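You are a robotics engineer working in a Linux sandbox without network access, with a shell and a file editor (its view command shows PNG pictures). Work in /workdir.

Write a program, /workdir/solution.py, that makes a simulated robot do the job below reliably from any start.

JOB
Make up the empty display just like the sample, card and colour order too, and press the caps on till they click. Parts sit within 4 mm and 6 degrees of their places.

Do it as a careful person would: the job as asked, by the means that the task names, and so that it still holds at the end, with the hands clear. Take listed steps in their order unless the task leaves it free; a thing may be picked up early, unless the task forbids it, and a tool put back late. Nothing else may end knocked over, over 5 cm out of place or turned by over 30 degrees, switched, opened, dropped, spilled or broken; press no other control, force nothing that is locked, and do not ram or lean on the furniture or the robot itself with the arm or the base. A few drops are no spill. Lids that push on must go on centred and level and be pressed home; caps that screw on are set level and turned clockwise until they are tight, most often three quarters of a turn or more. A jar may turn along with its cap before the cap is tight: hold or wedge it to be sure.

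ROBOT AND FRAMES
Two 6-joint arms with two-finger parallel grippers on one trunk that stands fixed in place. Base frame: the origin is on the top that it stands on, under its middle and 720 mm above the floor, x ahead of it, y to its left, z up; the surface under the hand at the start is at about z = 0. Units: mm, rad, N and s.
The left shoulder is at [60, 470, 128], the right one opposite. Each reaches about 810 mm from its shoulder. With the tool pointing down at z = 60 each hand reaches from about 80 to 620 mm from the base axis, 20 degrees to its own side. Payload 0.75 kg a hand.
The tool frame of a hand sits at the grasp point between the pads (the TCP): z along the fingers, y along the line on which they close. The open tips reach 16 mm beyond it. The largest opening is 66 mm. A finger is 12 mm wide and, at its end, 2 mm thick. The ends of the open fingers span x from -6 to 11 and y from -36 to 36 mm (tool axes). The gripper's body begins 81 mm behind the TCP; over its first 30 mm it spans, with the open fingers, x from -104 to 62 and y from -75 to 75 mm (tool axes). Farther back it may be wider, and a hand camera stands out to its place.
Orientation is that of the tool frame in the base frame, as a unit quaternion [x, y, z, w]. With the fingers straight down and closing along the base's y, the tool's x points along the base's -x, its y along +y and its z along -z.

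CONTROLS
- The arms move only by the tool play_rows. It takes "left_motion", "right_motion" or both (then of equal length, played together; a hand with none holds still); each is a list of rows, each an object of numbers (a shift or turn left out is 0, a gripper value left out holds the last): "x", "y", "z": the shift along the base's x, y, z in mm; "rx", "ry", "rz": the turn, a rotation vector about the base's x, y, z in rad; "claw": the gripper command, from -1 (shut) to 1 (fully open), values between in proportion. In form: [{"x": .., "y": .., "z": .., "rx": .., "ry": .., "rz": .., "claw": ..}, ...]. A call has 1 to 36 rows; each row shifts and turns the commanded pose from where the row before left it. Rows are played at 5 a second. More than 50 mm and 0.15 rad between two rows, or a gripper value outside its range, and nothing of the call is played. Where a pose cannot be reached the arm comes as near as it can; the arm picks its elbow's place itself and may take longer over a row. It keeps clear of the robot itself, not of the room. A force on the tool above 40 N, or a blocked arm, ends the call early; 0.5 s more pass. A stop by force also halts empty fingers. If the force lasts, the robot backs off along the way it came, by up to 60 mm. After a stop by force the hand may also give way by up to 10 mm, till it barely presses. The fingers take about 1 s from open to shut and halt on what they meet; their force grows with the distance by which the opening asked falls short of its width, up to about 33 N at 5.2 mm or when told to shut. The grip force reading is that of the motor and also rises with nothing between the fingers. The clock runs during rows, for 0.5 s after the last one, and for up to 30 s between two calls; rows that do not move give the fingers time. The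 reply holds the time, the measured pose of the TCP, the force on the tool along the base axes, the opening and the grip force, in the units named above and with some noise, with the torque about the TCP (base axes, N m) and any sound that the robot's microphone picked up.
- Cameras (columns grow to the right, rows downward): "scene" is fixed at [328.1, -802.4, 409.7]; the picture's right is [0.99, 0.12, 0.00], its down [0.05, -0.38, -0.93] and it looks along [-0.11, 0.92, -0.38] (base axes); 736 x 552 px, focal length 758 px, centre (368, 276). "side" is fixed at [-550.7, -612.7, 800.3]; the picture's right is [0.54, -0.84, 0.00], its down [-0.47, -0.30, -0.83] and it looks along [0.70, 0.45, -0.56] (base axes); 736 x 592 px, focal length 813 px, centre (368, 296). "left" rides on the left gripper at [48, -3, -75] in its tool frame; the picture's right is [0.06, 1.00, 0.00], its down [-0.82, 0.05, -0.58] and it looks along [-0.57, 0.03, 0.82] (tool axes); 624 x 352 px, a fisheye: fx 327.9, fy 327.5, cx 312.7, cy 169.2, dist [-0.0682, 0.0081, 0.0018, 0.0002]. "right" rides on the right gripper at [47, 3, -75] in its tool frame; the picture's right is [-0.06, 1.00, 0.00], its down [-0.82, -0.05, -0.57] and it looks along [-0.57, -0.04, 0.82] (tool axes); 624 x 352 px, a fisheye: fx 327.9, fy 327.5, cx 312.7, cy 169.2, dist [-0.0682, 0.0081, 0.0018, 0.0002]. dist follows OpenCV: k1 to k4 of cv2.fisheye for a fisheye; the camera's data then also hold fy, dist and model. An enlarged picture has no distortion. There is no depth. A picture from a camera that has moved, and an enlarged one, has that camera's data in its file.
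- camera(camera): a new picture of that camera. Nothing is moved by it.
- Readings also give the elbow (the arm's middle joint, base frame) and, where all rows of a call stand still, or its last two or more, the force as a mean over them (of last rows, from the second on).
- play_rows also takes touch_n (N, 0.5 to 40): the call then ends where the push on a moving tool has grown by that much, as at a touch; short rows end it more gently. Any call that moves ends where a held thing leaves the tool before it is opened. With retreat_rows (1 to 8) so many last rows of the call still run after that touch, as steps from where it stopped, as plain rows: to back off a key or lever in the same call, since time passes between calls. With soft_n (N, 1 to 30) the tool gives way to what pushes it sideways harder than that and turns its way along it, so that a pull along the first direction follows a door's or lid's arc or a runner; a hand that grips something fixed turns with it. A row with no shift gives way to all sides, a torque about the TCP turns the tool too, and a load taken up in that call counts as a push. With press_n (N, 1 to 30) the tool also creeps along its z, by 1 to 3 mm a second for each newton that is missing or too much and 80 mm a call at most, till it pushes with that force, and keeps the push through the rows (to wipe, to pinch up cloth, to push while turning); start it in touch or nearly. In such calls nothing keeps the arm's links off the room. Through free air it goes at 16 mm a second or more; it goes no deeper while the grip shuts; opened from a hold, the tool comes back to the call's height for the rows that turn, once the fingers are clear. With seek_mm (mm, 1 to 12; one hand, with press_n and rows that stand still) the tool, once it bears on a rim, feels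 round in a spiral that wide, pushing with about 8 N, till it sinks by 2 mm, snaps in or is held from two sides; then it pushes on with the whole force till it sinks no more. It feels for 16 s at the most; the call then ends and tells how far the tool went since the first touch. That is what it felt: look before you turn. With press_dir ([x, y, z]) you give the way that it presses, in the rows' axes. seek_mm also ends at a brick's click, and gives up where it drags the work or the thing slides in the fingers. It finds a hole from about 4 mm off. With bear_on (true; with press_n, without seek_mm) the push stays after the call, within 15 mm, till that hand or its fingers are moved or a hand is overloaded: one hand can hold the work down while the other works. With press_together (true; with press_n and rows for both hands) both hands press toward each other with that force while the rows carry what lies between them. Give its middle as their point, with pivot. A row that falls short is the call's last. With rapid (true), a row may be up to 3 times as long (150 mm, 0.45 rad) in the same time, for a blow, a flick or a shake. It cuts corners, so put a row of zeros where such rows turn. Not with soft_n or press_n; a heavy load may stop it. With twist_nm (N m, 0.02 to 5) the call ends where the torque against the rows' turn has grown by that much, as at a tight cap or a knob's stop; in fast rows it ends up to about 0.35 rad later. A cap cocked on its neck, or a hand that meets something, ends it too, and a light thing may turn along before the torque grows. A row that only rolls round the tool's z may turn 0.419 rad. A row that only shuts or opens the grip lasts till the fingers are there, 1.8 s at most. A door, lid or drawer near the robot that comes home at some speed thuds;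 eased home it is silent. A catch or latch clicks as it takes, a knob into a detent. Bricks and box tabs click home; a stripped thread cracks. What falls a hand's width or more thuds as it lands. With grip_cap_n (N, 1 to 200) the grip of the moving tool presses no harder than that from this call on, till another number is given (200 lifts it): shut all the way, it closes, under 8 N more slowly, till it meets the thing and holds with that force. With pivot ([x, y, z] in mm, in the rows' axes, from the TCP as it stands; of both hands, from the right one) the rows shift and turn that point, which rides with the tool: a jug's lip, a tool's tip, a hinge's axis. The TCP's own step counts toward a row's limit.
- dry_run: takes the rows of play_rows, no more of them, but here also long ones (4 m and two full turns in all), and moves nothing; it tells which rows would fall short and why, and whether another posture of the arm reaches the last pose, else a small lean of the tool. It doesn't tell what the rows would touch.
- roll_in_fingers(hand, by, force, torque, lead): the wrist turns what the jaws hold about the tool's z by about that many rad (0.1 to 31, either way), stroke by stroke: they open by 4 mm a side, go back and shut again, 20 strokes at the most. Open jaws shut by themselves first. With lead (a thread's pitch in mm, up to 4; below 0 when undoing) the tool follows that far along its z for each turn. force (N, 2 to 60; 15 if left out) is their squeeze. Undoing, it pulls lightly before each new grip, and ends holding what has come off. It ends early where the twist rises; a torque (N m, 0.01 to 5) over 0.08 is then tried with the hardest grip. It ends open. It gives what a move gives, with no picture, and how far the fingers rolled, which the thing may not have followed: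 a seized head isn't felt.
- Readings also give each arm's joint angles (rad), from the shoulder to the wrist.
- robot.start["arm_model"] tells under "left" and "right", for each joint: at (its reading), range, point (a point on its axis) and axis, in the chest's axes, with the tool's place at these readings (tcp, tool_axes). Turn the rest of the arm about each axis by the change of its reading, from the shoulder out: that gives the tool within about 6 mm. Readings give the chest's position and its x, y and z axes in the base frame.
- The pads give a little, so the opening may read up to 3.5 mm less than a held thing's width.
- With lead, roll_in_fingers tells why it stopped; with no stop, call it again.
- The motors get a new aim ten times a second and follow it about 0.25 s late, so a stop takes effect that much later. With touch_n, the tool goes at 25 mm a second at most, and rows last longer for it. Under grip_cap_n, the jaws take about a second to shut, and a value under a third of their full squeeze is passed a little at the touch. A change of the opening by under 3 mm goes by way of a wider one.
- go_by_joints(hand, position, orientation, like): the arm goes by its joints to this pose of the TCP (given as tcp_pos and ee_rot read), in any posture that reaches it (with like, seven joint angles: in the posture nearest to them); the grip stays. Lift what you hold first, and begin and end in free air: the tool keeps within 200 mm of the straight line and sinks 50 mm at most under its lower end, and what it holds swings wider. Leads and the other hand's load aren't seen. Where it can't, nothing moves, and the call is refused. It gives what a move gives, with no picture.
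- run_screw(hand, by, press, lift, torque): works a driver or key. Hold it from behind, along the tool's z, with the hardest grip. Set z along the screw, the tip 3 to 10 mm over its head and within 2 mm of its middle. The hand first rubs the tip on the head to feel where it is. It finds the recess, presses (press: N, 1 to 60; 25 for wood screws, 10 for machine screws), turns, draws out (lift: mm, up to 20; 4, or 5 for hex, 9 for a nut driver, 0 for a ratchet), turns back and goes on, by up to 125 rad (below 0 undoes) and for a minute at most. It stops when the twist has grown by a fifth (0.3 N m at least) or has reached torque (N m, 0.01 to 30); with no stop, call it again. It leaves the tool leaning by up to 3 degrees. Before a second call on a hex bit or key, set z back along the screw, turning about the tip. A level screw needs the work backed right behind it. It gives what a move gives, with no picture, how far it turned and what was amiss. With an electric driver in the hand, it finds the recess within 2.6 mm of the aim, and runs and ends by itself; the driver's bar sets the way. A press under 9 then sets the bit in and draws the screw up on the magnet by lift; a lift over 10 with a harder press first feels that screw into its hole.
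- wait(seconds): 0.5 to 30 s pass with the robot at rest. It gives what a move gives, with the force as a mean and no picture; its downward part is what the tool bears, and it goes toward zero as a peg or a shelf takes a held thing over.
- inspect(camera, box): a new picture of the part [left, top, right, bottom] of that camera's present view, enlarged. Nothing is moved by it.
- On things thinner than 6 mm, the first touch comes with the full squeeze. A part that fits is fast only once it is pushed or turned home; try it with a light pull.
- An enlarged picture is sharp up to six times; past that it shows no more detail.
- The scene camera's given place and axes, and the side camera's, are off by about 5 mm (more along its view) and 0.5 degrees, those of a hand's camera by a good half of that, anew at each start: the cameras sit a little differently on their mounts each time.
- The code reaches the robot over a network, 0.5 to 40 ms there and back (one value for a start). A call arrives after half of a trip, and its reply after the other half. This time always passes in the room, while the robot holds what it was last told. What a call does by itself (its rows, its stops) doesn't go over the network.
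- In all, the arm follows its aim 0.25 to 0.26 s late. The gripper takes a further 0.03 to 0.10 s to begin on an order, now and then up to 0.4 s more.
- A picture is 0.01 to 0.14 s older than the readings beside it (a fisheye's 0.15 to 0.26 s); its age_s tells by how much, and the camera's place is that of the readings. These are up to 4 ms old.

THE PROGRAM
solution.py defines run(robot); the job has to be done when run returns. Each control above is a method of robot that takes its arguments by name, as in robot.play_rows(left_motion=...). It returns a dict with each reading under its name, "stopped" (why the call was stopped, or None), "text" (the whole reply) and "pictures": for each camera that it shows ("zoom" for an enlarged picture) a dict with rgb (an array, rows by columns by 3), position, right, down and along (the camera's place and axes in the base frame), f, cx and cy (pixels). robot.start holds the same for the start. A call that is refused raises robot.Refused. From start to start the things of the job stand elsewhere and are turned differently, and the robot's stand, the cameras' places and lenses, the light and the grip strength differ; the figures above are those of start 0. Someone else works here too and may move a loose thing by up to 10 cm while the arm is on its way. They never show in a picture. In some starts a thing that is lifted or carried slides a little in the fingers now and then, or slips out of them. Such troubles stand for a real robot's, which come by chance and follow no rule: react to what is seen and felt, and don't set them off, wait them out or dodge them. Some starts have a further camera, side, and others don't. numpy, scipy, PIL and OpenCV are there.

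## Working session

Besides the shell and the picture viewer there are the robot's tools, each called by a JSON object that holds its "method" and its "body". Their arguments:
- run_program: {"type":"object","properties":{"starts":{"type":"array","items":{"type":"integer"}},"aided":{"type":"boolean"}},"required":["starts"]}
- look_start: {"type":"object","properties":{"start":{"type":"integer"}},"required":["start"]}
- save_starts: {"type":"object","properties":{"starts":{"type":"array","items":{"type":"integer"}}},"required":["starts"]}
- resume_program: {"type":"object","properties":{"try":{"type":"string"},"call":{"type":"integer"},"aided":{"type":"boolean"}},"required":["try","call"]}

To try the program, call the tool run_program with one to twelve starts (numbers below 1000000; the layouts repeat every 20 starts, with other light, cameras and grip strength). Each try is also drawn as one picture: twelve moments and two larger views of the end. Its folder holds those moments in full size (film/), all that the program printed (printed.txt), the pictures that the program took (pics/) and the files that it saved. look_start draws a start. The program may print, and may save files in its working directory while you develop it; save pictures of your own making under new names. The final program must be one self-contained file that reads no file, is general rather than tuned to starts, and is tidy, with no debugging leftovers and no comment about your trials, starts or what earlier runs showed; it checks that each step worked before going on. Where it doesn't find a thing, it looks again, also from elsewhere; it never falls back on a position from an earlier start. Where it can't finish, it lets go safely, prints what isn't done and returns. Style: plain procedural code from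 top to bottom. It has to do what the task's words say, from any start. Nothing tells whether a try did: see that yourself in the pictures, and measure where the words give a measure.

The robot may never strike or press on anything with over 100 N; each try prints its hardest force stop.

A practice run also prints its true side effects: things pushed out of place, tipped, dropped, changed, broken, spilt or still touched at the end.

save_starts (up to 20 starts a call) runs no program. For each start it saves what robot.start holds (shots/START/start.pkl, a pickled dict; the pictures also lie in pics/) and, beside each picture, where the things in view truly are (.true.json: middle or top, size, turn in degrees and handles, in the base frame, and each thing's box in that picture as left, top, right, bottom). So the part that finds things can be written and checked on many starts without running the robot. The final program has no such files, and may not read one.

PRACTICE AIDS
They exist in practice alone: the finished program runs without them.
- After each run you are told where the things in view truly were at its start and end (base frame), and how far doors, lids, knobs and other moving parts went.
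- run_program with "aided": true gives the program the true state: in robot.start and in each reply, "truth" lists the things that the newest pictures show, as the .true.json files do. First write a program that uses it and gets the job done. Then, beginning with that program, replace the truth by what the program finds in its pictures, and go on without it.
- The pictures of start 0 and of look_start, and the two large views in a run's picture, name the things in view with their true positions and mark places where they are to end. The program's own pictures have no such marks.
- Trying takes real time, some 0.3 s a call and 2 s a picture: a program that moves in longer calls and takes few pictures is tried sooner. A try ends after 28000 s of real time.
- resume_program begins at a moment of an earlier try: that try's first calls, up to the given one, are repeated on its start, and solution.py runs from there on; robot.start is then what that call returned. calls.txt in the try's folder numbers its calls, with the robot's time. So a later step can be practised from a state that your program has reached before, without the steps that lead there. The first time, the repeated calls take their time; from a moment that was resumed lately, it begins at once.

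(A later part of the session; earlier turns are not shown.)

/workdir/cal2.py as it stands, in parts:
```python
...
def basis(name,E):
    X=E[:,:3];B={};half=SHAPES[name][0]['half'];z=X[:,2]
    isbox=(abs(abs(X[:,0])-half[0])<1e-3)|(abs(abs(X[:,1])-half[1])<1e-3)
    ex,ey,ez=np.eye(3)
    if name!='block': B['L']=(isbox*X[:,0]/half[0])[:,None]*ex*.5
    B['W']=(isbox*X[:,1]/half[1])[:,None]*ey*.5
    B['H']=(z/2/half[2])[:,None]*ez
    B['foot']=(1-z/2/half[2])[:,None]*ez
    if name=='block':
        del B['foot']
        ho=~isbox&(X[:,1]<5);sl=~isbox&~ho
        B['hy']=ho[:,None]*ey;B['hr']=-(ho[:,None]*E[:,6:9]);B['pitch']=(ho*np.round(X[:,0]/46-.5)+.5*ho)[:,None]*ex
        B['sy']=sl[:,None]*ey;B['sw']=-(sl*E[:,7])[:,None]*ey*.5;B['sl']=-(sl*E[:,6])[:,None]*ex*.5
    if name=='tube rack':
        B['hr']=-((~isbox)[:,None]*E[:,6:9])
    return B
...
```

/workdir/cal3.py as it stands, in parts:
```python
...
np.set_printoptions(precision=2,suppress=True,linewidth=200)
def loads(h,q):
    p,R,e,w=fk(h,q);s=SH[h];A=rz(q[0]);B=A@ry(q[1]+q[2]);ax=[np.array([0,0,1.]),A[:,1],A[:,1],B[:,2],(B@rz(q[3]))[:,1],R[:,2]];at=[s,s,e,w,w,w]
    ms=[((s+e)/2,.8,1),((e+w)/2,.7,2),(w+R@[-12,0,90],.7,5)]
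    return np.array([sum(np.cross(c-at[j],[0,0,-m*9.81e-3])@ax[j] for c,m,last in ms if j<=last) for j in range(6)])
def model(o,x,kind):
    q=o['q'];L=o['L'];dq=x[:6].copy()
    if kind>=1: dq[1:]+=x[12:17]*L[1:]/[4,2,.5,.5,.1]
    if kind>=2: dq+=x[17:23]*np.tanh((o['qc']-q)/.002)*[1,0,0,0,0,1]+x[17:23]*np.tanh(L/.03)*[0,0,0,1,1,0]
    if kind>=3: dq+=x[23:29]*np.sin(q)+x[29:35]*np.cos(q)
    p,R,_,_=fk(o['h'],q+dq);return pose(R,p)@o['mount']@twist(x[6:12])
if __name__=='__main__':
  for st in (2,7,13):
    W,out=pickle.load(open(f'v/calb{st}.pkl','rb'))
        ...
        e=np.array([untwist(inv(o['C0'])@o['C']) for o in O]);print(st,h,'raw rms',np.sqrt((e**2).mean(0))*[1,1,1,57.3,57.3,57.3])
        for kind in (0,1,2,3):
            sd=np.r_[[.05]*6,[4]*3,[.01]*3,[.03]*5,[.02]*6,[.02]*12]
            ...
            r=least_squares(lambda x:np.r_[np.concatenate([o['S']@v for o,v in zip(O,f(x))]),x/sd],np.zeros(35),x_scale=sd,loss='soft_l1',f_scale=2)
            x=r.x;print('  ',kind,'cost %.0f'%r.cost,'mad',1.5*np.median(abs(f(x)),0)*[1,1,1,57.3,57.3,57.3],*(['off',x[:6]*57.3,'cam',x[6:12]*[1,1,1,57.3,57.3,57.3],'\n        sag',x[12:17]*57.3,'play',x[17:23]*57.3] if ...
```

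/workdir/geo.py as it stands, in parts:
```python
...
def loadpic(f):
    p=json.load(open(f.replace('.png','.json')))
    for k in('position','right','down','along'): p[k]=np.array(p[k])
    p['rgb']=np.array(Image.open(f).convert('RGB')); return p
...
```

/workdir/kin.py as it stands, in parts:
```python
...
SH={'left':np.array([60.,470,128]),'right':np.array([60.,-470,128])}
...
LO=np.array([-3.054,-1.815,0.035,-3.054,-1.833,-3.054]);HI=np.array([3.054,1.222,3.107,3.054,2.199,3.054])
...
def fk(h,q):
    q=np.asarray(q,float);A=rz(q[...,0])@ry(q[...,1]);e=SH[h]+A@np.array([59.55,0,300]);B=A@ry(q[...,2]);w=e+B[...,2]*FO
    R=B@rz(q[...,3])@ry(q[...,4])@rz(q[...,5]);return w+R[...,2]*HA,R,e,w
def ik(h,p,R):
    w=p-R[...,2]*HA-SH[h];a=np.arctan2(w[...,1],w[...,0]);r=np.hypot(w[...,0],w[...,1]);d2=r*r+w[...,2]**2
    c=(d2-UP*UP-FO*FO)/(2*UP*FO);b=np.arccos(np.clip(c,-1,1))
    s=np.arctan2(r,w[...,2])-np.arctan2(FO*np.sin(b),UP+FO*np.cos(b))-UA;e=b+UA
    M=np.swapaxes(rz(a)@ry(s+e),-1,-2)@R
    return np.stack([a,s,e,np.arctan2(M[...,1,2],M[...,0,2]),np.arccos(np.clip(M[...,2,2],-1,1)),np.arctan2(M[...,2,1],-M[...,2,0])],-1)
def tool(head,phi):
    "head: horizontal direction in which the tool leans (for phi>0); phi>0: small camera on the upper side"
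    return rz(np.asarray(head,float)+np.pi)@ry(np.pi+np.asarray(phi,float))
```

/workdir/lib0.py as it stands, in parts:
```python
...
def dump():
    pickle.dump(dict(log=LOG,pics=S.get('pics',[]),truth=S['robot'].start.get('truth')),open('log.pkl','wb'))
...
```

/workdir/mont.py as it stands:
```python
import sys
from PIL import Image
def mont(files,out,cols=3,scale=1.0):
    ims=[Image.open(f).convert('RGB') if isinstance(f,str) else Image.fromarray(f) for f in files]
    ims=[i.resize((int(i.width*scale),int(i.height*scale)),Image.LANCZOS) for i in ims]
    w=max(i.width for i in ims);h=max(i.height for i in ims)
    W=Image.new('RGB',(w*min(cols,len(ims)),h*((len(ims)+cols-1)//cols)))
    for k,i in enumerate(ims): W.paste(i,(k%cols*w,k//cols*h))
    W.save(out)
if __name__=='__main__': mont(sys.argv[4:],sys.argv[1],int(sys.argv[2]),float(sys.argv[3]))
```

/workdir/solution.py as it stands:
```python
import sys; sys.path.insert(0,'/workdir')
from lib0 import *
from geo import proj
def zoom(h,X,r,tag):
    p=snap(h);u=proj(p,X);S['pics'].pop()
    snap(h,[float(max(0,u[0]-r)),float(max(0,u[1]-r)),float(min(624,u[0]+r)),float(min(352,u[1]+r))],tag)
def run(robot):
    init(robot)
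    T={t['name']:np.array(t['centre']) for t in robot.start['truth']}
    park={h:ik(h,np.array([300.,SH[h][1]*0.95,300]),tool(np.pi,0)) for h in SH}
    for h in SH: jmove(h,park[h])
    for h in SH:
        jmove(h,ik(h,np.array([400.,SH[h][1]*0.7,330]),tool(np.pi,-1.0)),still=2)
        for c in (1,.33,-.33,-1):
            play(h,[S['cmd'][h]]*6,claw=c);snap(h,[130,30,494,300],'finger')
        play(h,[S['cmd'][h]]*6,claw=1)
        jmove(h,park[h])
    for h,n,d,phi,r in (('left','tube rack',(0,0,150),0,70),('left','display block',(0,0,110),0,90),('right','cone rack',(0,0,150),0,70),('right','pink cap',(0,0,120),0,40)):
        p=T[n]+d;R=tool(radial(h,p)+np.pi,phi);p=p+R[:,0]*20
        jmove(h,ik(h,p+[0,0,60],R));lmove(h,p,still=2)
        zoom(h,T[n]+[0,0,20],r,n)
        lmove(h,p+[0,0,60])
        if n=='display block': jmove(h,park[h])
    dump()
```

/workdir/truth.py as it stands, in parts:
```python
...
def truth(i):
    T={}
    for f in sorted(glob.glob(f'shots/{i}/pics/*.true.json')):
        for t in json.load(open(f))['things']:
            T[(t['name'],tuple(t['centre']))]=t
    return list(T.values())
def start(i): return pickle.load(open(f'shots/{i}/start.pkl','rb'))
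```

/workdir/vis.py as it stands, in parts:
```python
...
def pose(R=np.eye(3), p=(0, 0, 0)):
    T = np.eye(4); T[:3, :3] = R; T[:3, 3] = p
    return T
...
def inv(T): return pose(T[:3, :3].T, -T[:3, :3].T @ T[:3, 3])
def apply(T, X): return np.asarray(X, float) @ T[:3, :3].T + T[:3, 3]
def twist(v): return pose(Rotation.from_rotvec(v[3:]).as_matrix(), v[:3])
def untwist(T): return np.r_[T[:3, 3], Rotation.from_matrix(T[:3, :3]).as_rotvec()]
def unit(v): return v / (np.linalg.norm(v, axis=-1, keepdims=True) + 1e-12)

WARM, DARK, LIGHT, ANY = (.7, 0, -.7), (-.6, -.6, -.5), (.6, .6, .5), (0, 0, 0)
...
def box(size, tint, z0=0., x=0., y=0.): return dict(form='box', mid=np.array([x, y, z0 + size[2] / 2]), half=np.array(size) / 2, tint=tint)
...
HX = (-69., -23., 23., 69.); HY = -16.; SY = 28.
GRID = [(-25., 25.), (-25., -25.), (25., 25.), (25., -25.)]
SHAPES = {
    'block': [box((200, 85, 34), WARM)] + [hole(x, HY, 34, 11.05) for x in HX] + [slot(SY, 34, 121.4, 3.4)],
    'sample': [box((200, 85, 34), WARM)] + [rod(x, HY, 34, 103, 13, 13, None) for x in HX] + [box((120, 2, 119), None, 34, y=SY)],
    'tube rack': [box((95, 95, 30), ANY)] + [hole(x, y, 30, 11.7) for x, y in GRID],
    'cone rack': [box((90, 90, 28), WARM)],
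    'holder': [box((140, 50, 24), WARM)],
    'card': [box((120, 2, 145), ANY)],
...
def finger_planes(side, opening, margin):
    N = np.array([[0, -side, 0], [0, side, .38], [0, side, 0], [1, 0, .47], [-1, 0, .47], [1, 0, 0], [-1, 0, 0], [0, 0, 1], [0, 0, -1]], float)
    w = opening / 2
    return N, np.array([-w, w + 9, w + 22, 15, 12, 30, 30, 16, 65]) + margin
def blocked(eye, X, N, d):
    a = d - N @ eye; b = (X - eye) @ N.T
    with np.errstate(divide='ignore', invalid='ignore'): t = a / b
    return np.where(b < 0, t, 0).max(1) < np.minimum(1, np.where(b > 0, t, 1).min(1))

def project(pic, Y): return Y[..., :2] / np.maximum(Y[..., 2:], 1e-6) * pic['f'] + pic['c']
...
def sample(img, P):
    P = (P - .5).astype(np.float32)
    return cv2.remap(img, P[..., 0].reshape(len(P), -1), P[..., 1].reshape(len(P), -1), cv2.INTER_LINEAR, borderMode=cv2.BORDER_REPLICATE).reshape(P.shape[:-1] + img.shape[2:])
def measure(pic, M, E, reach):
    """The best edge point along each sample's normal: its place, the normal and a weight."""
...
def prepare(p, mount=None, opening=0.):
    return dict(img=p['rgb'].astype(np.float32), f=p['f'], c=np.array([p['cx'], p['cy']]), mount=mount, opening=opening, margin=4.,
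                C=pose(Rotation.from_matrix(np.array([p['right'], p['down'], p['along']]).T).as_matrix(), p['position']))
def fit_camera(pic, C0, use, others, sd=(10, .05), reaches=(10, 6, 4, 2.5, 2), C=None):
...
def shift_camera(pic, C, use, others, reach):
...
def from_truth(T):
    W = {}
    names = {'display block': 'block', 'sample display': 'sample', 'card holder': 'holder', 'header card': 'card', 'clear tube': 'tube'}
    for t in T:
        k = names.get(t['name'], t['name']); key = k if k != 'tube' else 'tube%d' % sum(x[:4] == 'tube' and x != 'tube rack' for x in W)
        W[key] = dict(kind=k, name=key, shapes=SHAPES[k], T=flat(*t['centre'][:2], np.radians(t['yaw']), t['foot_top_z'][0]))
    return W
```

View /workdir/v/a.png

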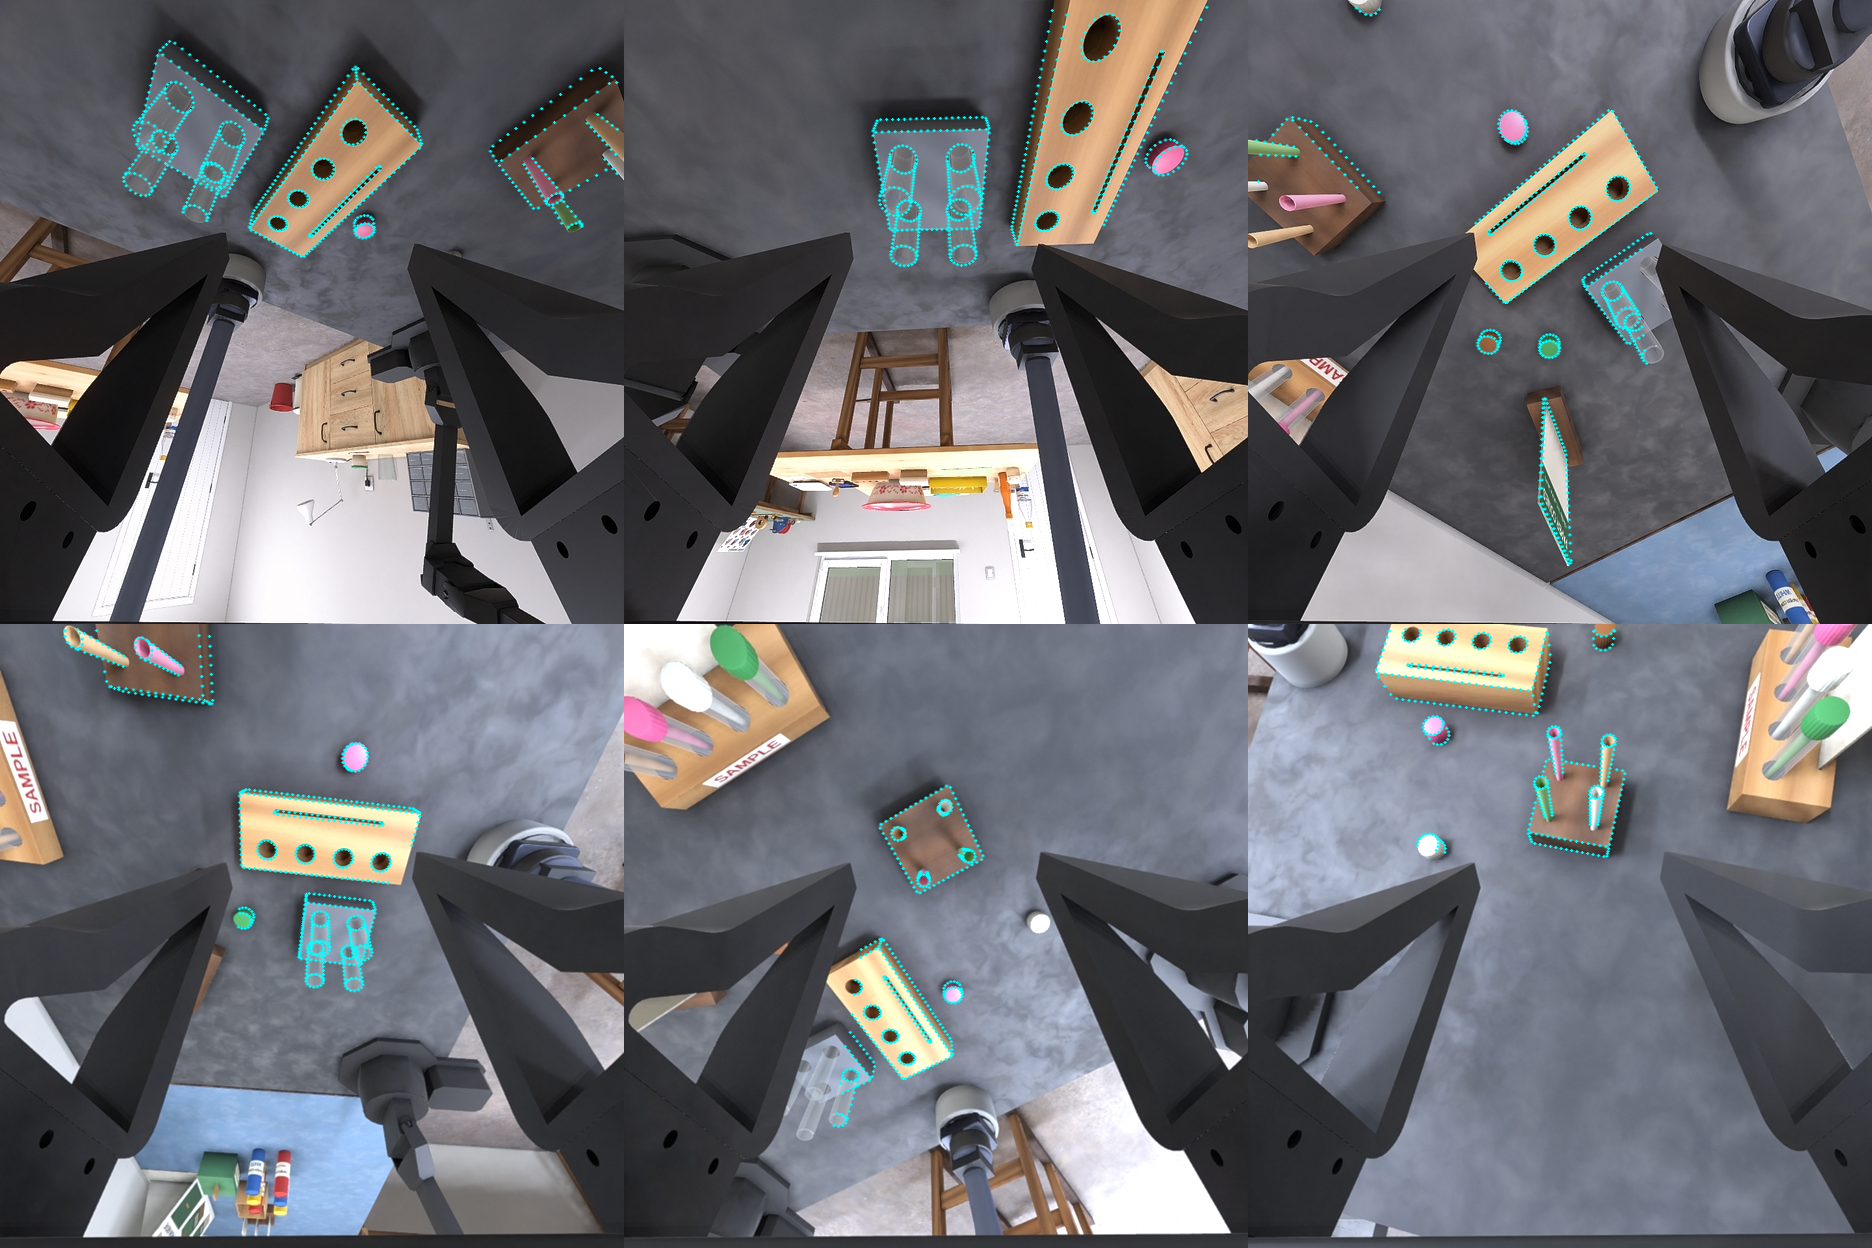

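```bash
cd /workdir
ls runs/008_start2/pics/*zoom.png | xargs -n1 basename | tr '\n' ' '; F=($(ls runs/008_start2/pics/*zoom.png)); python3 mont.py v/a.png 2 1 ${F[0]} ${F[2]} ${F[8]} ${F[9]}
```

```text
006_zoom.png 009_zoom.png 011_zoom.png 013_zoom.png 020_zoom.png 022_zoom.png 025_zoom.png 027_zoom.png 034_zoom.png 040_zoom.png 
```

View /workdir/v/a.png

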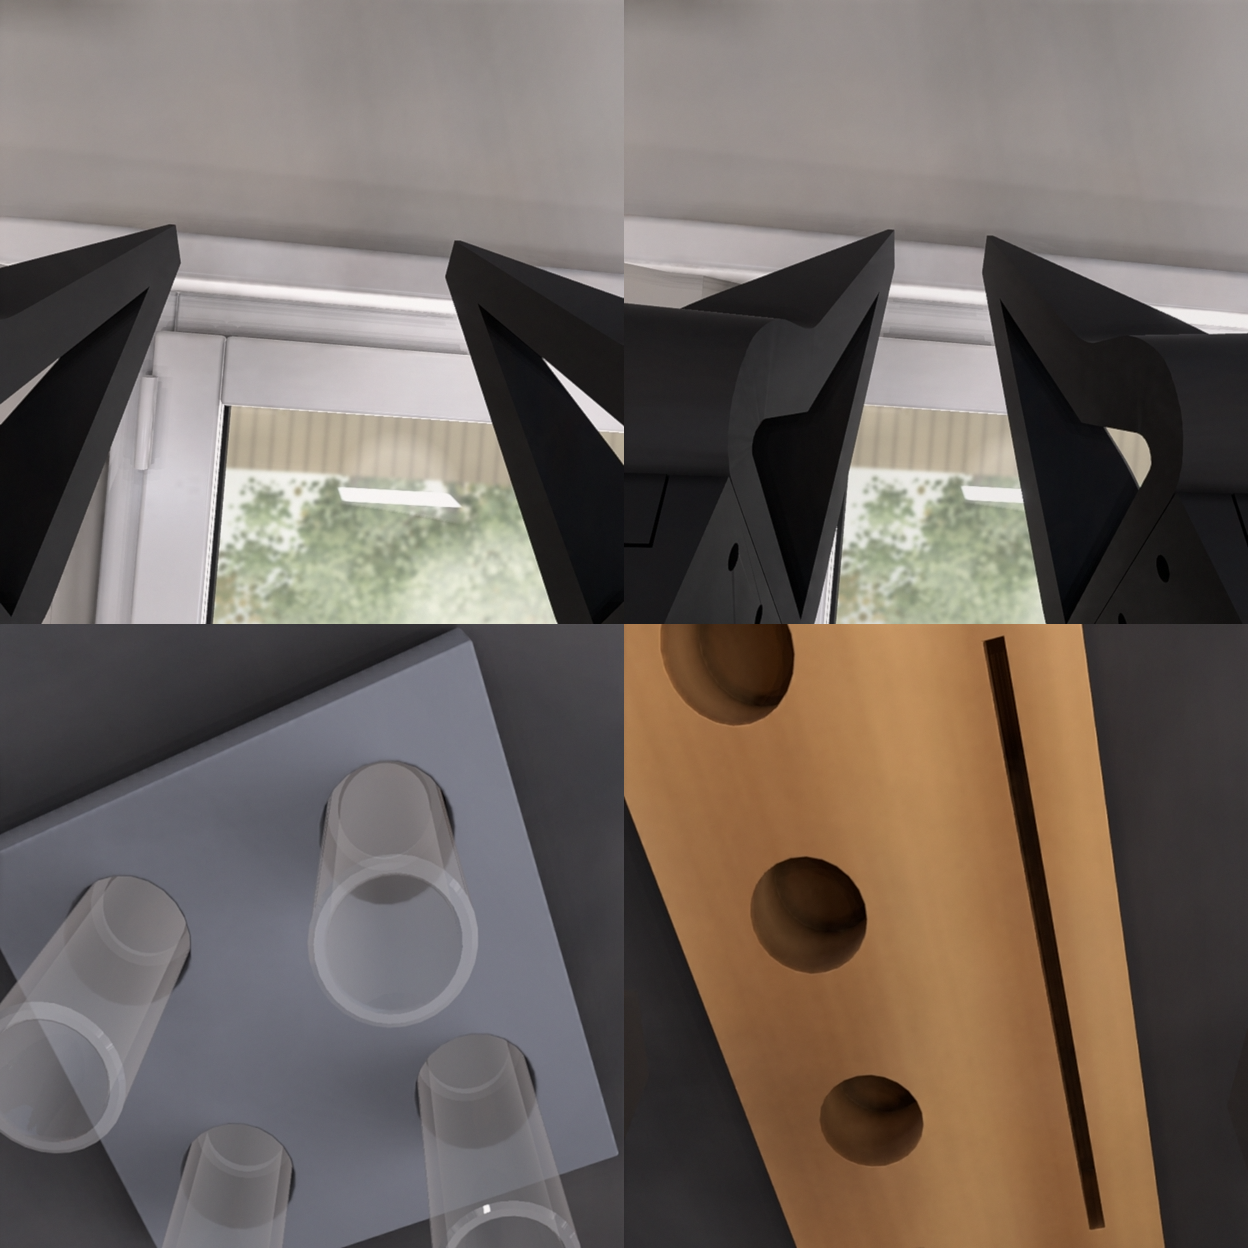

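```bash
cd /workdir
python3 - <<'E'
import re
s=open('vis.py').read()
s=s.replace("'block': [box((200, 85, 34), WARM)]","'block': [box((200, 85, 31.7), WARM, 2.3)]").replace("box((95, 95, 30), ANY)","box((95, 95, 29.2), ANY, .8)").replace("box((90, 90, 28), WARM)","box((90, 90, 27.6), WARM, .4)").replace("box((140, 50, 24), WARM)","box((140, 50, 23), WARM, 1)")
open('vis.py','w').write(s)
s=open('cal2.py').read()
s=s.replace("        B['hy']","        del B['H']\n        B['hy']").replace("    if name=='tube rack':","    else: del B['H'],B['foot']\n    if name=='tube rack':")
open('cal2.py','w').write(s)
s=open('cal3.py').read()
s=s.replace("for kind in (0,1,2,3)","for kind in (1,)").replace("if kind==2 else []))","if kind==1 else []));RES[st,h]=x").replace("if __name__","RES={}\nif __name__").replace("'\\n        sag'","'sag'").replace(",'play',x[17:23]*57.3","")+"  pickle.dump(RES,open('v/res.pkl','wb'))\n"
s=s.replace("@o['mount']@","@MOUNT[o['h']]@").replace("def loads","""def mount(h):
    s=1 if h=='left' else -1
    return pose(Rotation.from_matrix(np.array([[.0597*s,.9982,0],[-.8175,.0489*s,-.5738],[-.5738,.0345*s,.8183]]).T*1).as_matrix(),[47.6,-2.8*s,-75.2])
MOUNT={h:mount(h) for h in SH}
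def loads""").replace("if kind>=2:","if kind>=9:").replace("return pose(R,p)@","return pose(R,p+x[17:20]*50)@")
open('cal3.py','w').write(s)
E
python3 - <<'E'
import pickle,numpy as np,sys
sys.path.insert(0,'/workdir')
np.set_printoptions(precision=4,suppress=True,linewidth=200)
from vis import *; from truth import start
for h in SH:
    M=[]
    for i in range(20):
        s=start(i);M.append(inv(pose(Rotation.from_quat(s[h+'_ee_rot']).as_matrix(),s[h+'_tcp_pos']))@prepare(s['pictures'][h])['C'])
    M=np.array(M);print(h,M.mean(0)[:3].T.ravel(),M[:,:3,3].std(0))
E
python3 cal1.py >/dev/null; python3 cal2.py; python3 cal3.py
```

```text
left [  0.0599   0.9982  -0.0009  -0.8167   0.0486  -0.575   -0.5739   0.0352   0.8182  47.4407  -2.8889 -75.6155] [0.701  0.5784 0.163 ]
right [ -0.06     0.9982   0.      -0.8166  -0.049   -0.5751  -0.574   -0.0345   0.8181  47.5429   2.8437 -74.7903] [0.4112 0.4982 0.1772]
2 med res 0.077 block.W=0.23 block.hy=-0.06 block.hr=-0.07 block.pitch=-0.03 block.sy=-0.05 block.sw=-0.23 block.sl=-0.16 holde.L=-0.17 holde.W=0.26 tube .L=-0.05 tube .W=-0.15 tube .hr=-0.05
7 med res 0.091 block.W=0.07 block.hy=-0.03 block.hr=0.02 block.pitch=0.02 block.sy=-0.03 block.sw=-0.07 block.sl=-0.03 cone .L=-0.15 cone .W=-0.04 tube .L=-0.14 tube .W=-0.17 tube .hr=0.04
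13 med res 0.117 block.W=0.06 block.hy=0.02 block.hr=-0.01 block.pitch=-0.00 block.sy=-0.04 block.sw=0.04 block.sl=-0.01 cone .L=0.05 cone .W=0.20 tube .L=-0.21 tube .W=-0.21 tube .hr=0.05
2 left raw rms [5.37 3.08 8.74 1.58 2.03 2.27]
   1 cost 24 mad [0.48 0.43 0.23 0.11 0.1  0.05] off [ 0.56  0.    0.12 -1.35  1.97 -1.97] cam [-0.78  0.14 -7.24 -0.03  0.2   0.07] sag [-0.05 -0.15  0.01  0.2   0.25]
2 right raw rms [2.44 2.7  2.68 2.09 2.06 2.04]
   1 cost 21 mad [0.55 0.52 0.37 0.06 0.11 0.1 ] off [ 0.87  0.31 -0.72 -2.78  1.3   2.97] cam [ 0.07 -0.94  3.13 -0.09  0.    0.13] sag [-0.09 -0.15  0.18  0.17  0.85]
7 left raw rms [4.67 4.93 4.38 3.6  2.47 1.85]
   1 cost 17 mad [0.29 0.62 0.32 0.09 0.05 0.06] off [ 1.68 -0.17  0.49 -4.89 -0.21  0.34] cam [-2.59  0.35 -1.25 -0.15 -0.05  0.03] sag [ 0.09 -0.18 -0.03  0.08  0.35]
7 right raw rms [4.5  4.12 3.05 2.61 1.74 1.89]
   1 cost 21 mad [0.54 0.31 0.44 0.1  0.11 0.06] off [ 1.02  0.1   0.31 -3.18  0.55 -1.02] cam [-2.54  1.77  0.53 -0.02 -0.09 -0.06] sag [ 0.09 -0.27  0.08  0.26  0.87]
13 left raw rms [4.73 5.63 3.52 1.08 1.46 2.11]
   1 cost 23 mad [0.39 0.58 0.3  0.08 0.05 0.09] off [-0.45 -0.   -0.16  0.85 -1.56 -2.43] cam [-1.37 -2.99  1.53  0.    0.01 -0.08] sag [ 0.07  0.02  0.12 -0.03  0.18]
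13 right raw rms [3.67 2.07 2.85 0.62 1.13 0.93]
   1 cost 64 mad [1.15 0.86 0.69 0.1  0.21 0.21] off [ 0.12 -0.15 -0.66 -0.55  0.17  1.16] cam [ 0.55 -0.73 -3.03 -0.09 -0.05  0.01] sag [ 0.14  0.54  0.04  0.03 -0.09]
```

```bash
cd /workdir; cat > m1.py <<'E'
import pickle
from vis import *; from geo import loadpic; from truth import truth
from scipy.optimize import least_squares
np.set_printoptions(precision=2,suppress=True,linewidth=200)
W=from_truth(truth(2))
for f,n in (('034','tube rack'),('040','block')):
    pic=prepare(loadpic(f'runs/008_start2/pics/{f}_zoom.png'));th=W[n]
    C=shift_camera(pic,pic['C'],[th],[th],100);C,info,obs=fit_camera(pic,pic['C'],[th],[th],C=C,reaches=(16,10,6,4,3,2));print(n,pic['f'],info['good'],info['rms'])
    M=inv(C)@th['T'];a=np.arange(180)*np.pi/90;rr=np.arange(7,13.5,.05)
    def prof(x,y,z):
        X=np.stack([x+rr*np.cos(a)[:,None],y+rr*np.sin(a)[:,None],z+0*rr*a[:,None]],-1);I=sample(pic['img'],project(pic,apply(M,X))).mean(2)
        return np.median(np.gradient(I,axis=1),0)
    for x,y,z in ([(x,y,99) for x,y in GRID] if n!='block' else [(x,HY,34) for x in HX]):
        u=project(pic,apply(M,[x,y,z]))
        if u.min()<0 or u.max()>624: continue
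        best=max(((np.abs(prof(x+dx,y+dy,z)).max(),dx,dy) for dx in np.arange(-1.5,1.6,.15) for dy in np.arange(-1.5,1.6,.15)))
        g=prof(x+best[1],y+best[2],z);k=[i for i in range(1,len(g)-1) if abs(g[i])>=abs(g[i-1]) and abs(g[i])>abs(g[i+1]) and abs(g[i])>.2*abs(g).max()]
        print(' ',x,y,np.array(best[1:]),[(round(float(rr[i]),2),round(float(g[i]),1)) for i in k])
E
python3 m1.py
```

```text
tube rack 1250.4 0.4138486312399356 0.07390714107848179
  -25.0 -25.0 [-0.75  1.35] [(8.35, 4.3), (9.75, -0.9)]
  25.0 -25.0 [-1.5  1.5] [(7.1, 0.1), (7.45, 0.1), (7.7, 0.1), (7.85, 0.1), (8.1, 0.1), (9.45, -0.2), (10.15, 0.1), (10.3, 0.1), (10.95, -0.1), (11.25, -0.1), (11.35, -0.1), (11.75, 0.1), (12.35, 0.0)]
block 979.4 0.7234401349072512 0.18146191376479573
  -23.0 -16.0 [ 1.2 -1.2] [(7.05, -0.0), (7.5, 0.0), (8.65, 0.1), (9.15, 0.0), (9.5, 0.0), (10.0, 0.0), (10.55, 0.1), (10.85, 0.1), (11.4, 0.1), (11.7, 0.1), (11.85, 0.0), (11.95, 0.0), (12.15, 0.1), (12.55, 0.1), (12.95, 0.1), (13.25, 0.0)]
  23.0 -16.0 [-0.3   1.35] [(7.4, 0.1), (7.55, 0.1), (7.75, 0.1), (7.9, 0.1), (8.05, 0.1), (8.7, 0.2), (9.0, 0.1), (9.25, 0.1), (9.4, 0.1), (9.5, 0.1), (9.65, 0.1), (9.95, 0.1), (10.2, 0.1), (10.35, 0.1), (10.5, 0.1), (10.65, 0.1), (11.0, 0.1)]
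```

```bash
cd /workdir
cat > m1.py <<'E'
import pickle
from vis import *; from geo import loadpic; from truth import truth
import cal3
np.set_printoptions(precision=2,suppress=True,linewidth=200)
W,_=pickle.load(open('v/calb2.pkl','rb'));RES=pickle.load(open('v/res.pkl','rb'))
for f,n in (('034','tube rack'),('040','block')):
    pic=prepare(loadpic(f'runs/008_start2/pics/{f}_zoom.png'));th=dict(W[n],shapes=SHAPES[n])
    T=pic['C']@inv(cal3.MOUNT['left']);q=ik('left',T[:3,3],T[:3,:3]);C0=cal3.model(dict(h='left',q=q,L=cal3.loads('left',q)),RES[2,'left'],1)
    C,info,obs=fit_camera(pic,C0,[th],[th],sd=(2,.01),reaches=(16,10,6,4,3,2));print(n,pic['f'],info['good'],info['rms'],untwist(inv(C0)@C)*[1,1,1,57,57,57])
    M=inv(C)@th['T'];a=np.arange(180)*np.pi/90;rr=np.arange(7,13.5,.05)
    def prof(x,y,z):
        X=np.stack([x+rr*np.cos(a)[:,None],y+rr*np.sin(a)[:,None],z+0*rr*a[:,None]],-1);I=sample(pic['img'],project(pic,apply(M,X))).mean(2)
        return np.median(np.gradient(I,axis=1),0)
    for x,y,z in ([(x,y,99) for x,y in GRID] if n!='block' else [(x,HY,34) for x in HX]):
        u=project(pic,apply(M,[x,y,z]))
        if u.min()<0 or u.max()>624: continue
        best=max(((np.abs(prof(x+dx,y+dy,z)).max(),dx,dy) for dx in np.arange(-1.5,1.6,.1) for dy in np.arange(-1.5,1.6,.1)))
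        g=prof(x+best[1],y+best[2],z);k=[i for i in range(1,len(g)-1) if abs(g[i])>=abs(g[i-1]) and abs(g[i])>abs(g[i+1]) and abs(g[i])>.2*abs(g).max()]
        print(' ',x,y,np.array(best[1:]),[(round(float(rr[i]),2),round(float(g[i]),1)) for i in k][:6])
E
python3 m1.py
cat > m2.py <<'E'
import pickle,glob
from vis import *; from geo import loadpic
import cal3
from mont import mont
from scipy.optimize import least_squares
np.set_printoptions(precision=2,suppress=True,linewidth=200)
RES=pickle.load(open('v/res.pkl','rb'))
F=sorted(glob.glob('runs/008_start2/pics/*zoom.png'))[:8];P=[]
for i,f in enumerate(F):
    if i%4==3: continue
    h='left' if i<4 else 'right';p=prepare(loadpic(f));P.append((p,(2,h),[66,43.9,22.1][i%4]))
for st in(2,7,13):
    for p in pickle.load(open(f'runs/007_start{st}/log.pkl','rb'))['pics']:
        if 'dist' not in p and p['cam'] in SH: P.append((prepare(p),(st,p['cam']),p['opening'][p['cam']]))
keys=sorted(RES);M0={k:cal3.MOUNT[k[1]]@twist(RES[k][6:12]) for k in keys}
# points: A tip near-camera outer corner, B outer ridge, C tip inner near, D tip inner far, E inner far edge lower
V=np.array([[6.5,1.5,15.5],[19,12,-12],[6.5,0,15.5],[-2.5,0,15.5],[-16,2,-15]],float);dm=np.zeros((6,3));L=[(0,1,.08,1),(2,3,.2,.8),(3,4,.05,1)]
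def E_of(V,s,op):
    U=V*[1,s,1]+[0,s*op/2,0];return np.vstack([np.c_[U[a]+(U[b]-U[a])*np.linspace(t0,t1,n)[:,None],np.tile(np.r_[unit(U[b]-U[a]),d,0,0,0],(n,1))] for (a,b,t0,t1),n,d in zip(L,(14,4,14),([-1,0,0],[0,s,0],[0,s,0]))])
def mats(x): return {k:inv(M0[k]@twist(np.r_[x[15+3*i:18+3*i],0,0,0])) for i,k in enumerate(keys)}
x=np.r_[V.ravel(),dm.ravel()];x0=x.copy()
for reach in (22,14,8,5,3,2,2):
    M=mats(x);obs=[]
    for p,k,op in (P if reach<6 else P[:6]):
        E=np.vstack([E_of(x[:15].reshape(5,3),s,op) for s in(-1,1)]);E[:,9:]=DARK if len(obs)<6 else 0;obs.append((p,k,op,*measure(p,M[k],E,reach)))
    def res(x):
        M=mats(x);V=x[:15].reshape(5,3);c={};out=[]
        for p,k,op,m,n,w in obs:
            if (k,op,p['f']) not in c: c[k,op,p['f']]=project(p,apply(M[k],np.vstack([E_of(V,s,op)[:,:3] for s in(-1,1)])))
            out.append(np.sum((c[k,op,p['f']]-m)*n,1)*np.sqrt(w)*(1 if p['f']>350 else .4))
        return np.r_[np.concatenate(out),(x-x0)[:15]*.1,x[15:]*.5]
    r=least_squares(res,x,loss='cauchy',f_scale=reach/5,max_nfev=15);x=r.x
print(x[:15].reshape(5,3));print(keys);print(x[15:].reshape(6,3),np.median(abs(r.fun[:384])))
M=mats(x);ims=[]
for p,k,op in (P[0],P[2],P[4]):
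    im=p['img'].astype(np.uint8)
    for s in(-1,1):
        for u in project(p,apply(M[k],E_of(x[:15].reshape(5,3),s,op)[:,:3])): cv2.circle(im,(int(u[0]),int(u[1])),1,(0,255,255),-1)
    ims.append(im[180:520])
mont(ims,'v/a.png',3,.8)
E
python3 m2.py
```

```text
tube rack 1250.4 0.8149847094801224 0.14274035589616935 [ 0.17 -1.86 -0.76 -0.36 -0.06 -0.11]
  -25.0 -25.0 [-0.2 -0.3] [(8.65, 4.3), (10.1, -1.0)]
  25.0 -25.0 [-0.2 -0.6] [(10.8, -4.5)]
block 979.4 0.8077571669477235 0.17855424481616125 [-1.15 -0.11 -0.6   0.04  0.1   0.05]
  -69.0 -16.0 [-0.3 -0.1] [(11.25, 6.7)]
  -23.0 -16.0 [-0.3  0. ] [(11.3, 6.9)]
  23.0 -16.0 [-0.2  0. ] [(11.25, 5.5)]
[[  8.3    2.13  16.13]
 [ 13.96  13.87 -11.55]
 [  6.61  -0.02  16.79]
 [ -1.66  -0.11  16.65]
 [-13.12   3.05 -15.4 ]]
[(2, 'left'), (2, 'right'), (7, 'left'), (7, 'right'), (13, 'left'), (13, 'right')]
[[-0.06 -0.04  0.01]
 [ 0.09  0.31 -0.68]
 [ 0.35  0.02  0.51]
 [ 0.03  0.38 -0.74]
 [ 0.01 -0.13  0.33]
 [ 0.02 -0.33  0.11]] 0.15386576265770852
```

```bash
cd /workdir
cat > surv.py <<'E'
import numpy as np
from vis import *; import cal3
np.set_printoptions(precision=2,suppress=True,linewidth=200)
rng=np.random.default_rng(0)
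GP=np.array([[0,36,16],[0,-36,16],[-115,0,-85],[-115,0,-135],[65,0,-70],[0,78,-65],[0,-78,-65],[0,0,-235]])
h='right';M=cal3.MOUNT[h]
gx,gy=np.meshgrid(np.arange(40,620,35.),np.arange(-460,200,35.));X=np.stack([gx.ravel(),gy.ravel(),gx.ravel()*0+20],-1)
X=X[(np.linalg.norm(X[:,:2]-[60,-470],axis=1)>150)&(np.linalg.norm(X[:,:2],axis=1)>85)]
core=(X[:,0]>130)&(X[:,0]<470)&(X[:,1]>-230)&(X[:,1]<150)
def cam(q,x=np.zeros(9)):
    p,R,_,_=fk(h,q+x[:6]);return pose(R,p+x[6:])@M
C=[]
while len(C)<1500:
    p=rng.uniform([120,-400,220],[470,60,380]);R=tool(rng.uniform(-np.pi,np.pi),rng.uniform(-.1,.95));q=ik(h,p,R);p2,R2,e,w=fk(h,q);G=p+GP@R.T
    if np.linalg.norm(p2-p)>1 or G[:,2].min()<205 or G[:,0].max()>490 or G[:,0].min()<90 or np.any(q<LO+.25) or np.any(q>HI-.2) or q[2]<.55 or q[4]<.5 or abs(q[3])>1.1: continue
    K=cam(q);Y=apply(inv(K),X);u=Y[:,:2]/Y[:,2:]
    ok=(Y[:,2]>0)&(abs(u[:,0])<1.0)&(abs(u[:,1])<.6)&((K[2,3]-20)/np.linalg.norm(X-K[:3,3],axis=1)>.62)
    Xt=apply(inv(pose(R,p)),X)
    for s in(-1,1): ok&=~blocked(M[:3,3],Xt,*finger_planes(s,66,5))
    J=np.array([untwist(inv(K)@cam(q,np.eye(9)[i]*1e-4))/1e-4 for i in range(9)]).T/np.r_[[1.]*3,[.003]*3][:,None]
    C.append((q,ok,J.T@J*min(1,ok[core].mean()/.5)**2,p))
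test=[]
while len(test)<40:
    p=rng.uniform([150,-300,20],[480,150,150]);q=ik(h,p,tool(rng.uniform(-np.pi,np.pi),rng.uniform(-.2,.7)))
    if q[2]>.5 and q[4]>.4 and np.all(q<HI): K=cam(q);test.append(np.array([untwist(inv(K)@cam(q,np.eye(9)[i]*1e-4))/1e-4 for i in range(9)]).T/np.r_[[1.]*3,[.003]*3][:,None])
TT=sum(J.T@J for J in test)/40;P0=np.diag(1/np.r_[[.04]*6,[1.5]*3]**2)
def score(S):
    n=sum(C[i][1].astype(int) for i in S);v=np.trace(TT@np.linalg.inv(P0+sum(C[i][2] for i in S)))
    return np.mean(1-.3**n)*10+np.mean(1-.7**n[core])*3-v*.6,v,n
S=list(range(7))
for it in range(5):
    for k in range(7): S[k]=max(range(len(C)),key=lambda i:score(S[:k]+[i]+S[k+1:])[0])
s,v,n=score(S);print(s,v,np.bincount(n),np.bincount(n[core]));print(X[n==0][:,:2].tolist())
for i in sorted(S,key=lambda i:C[i][0][5]): print(C[i][0].round(2).tolist(),C[i][3],C[i][1].mean().round(2))
E
python3 surv.py
```

```text
11.09638363314866 1.289061687278851 [ 1 15 81 67 42 57 28  5] [ 0  0  7 12 22 39 25  5]
[[40.0, -320.0]]
[1.04, 0.03, 1.13, -0.32, 1.57, -2.51] [ 328.   -140.18  371.68] 0.5
[1.36, 0.42, 0.72, -0.84, 1.82, -1.93] [296.29 -53.41 366.21] 0.48
[1.34, -0.07, 1.45, -0.72, 1.59, -1.83] [ 270.63 -151.07  339.16] 0.5
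[0.16, -0.07, 1.36, 0.8, 1.98, 1.54] [ 321.07 -295.68  368.46] 0.51
[0.04, -0.44, 1.84, 0.79, 1.33, 2.02] [ 344.67 -320.54  351.78] 0.52
[0.06, -0.81, 1.93, 0.71, 1.53, 2.24] [ 217.67 -330.25  375.43] 0.54
[1.16, 0.25, 0.93, 0.22, 1.53, 2.69] [217.32  -2.94 341.59] 0.44
```

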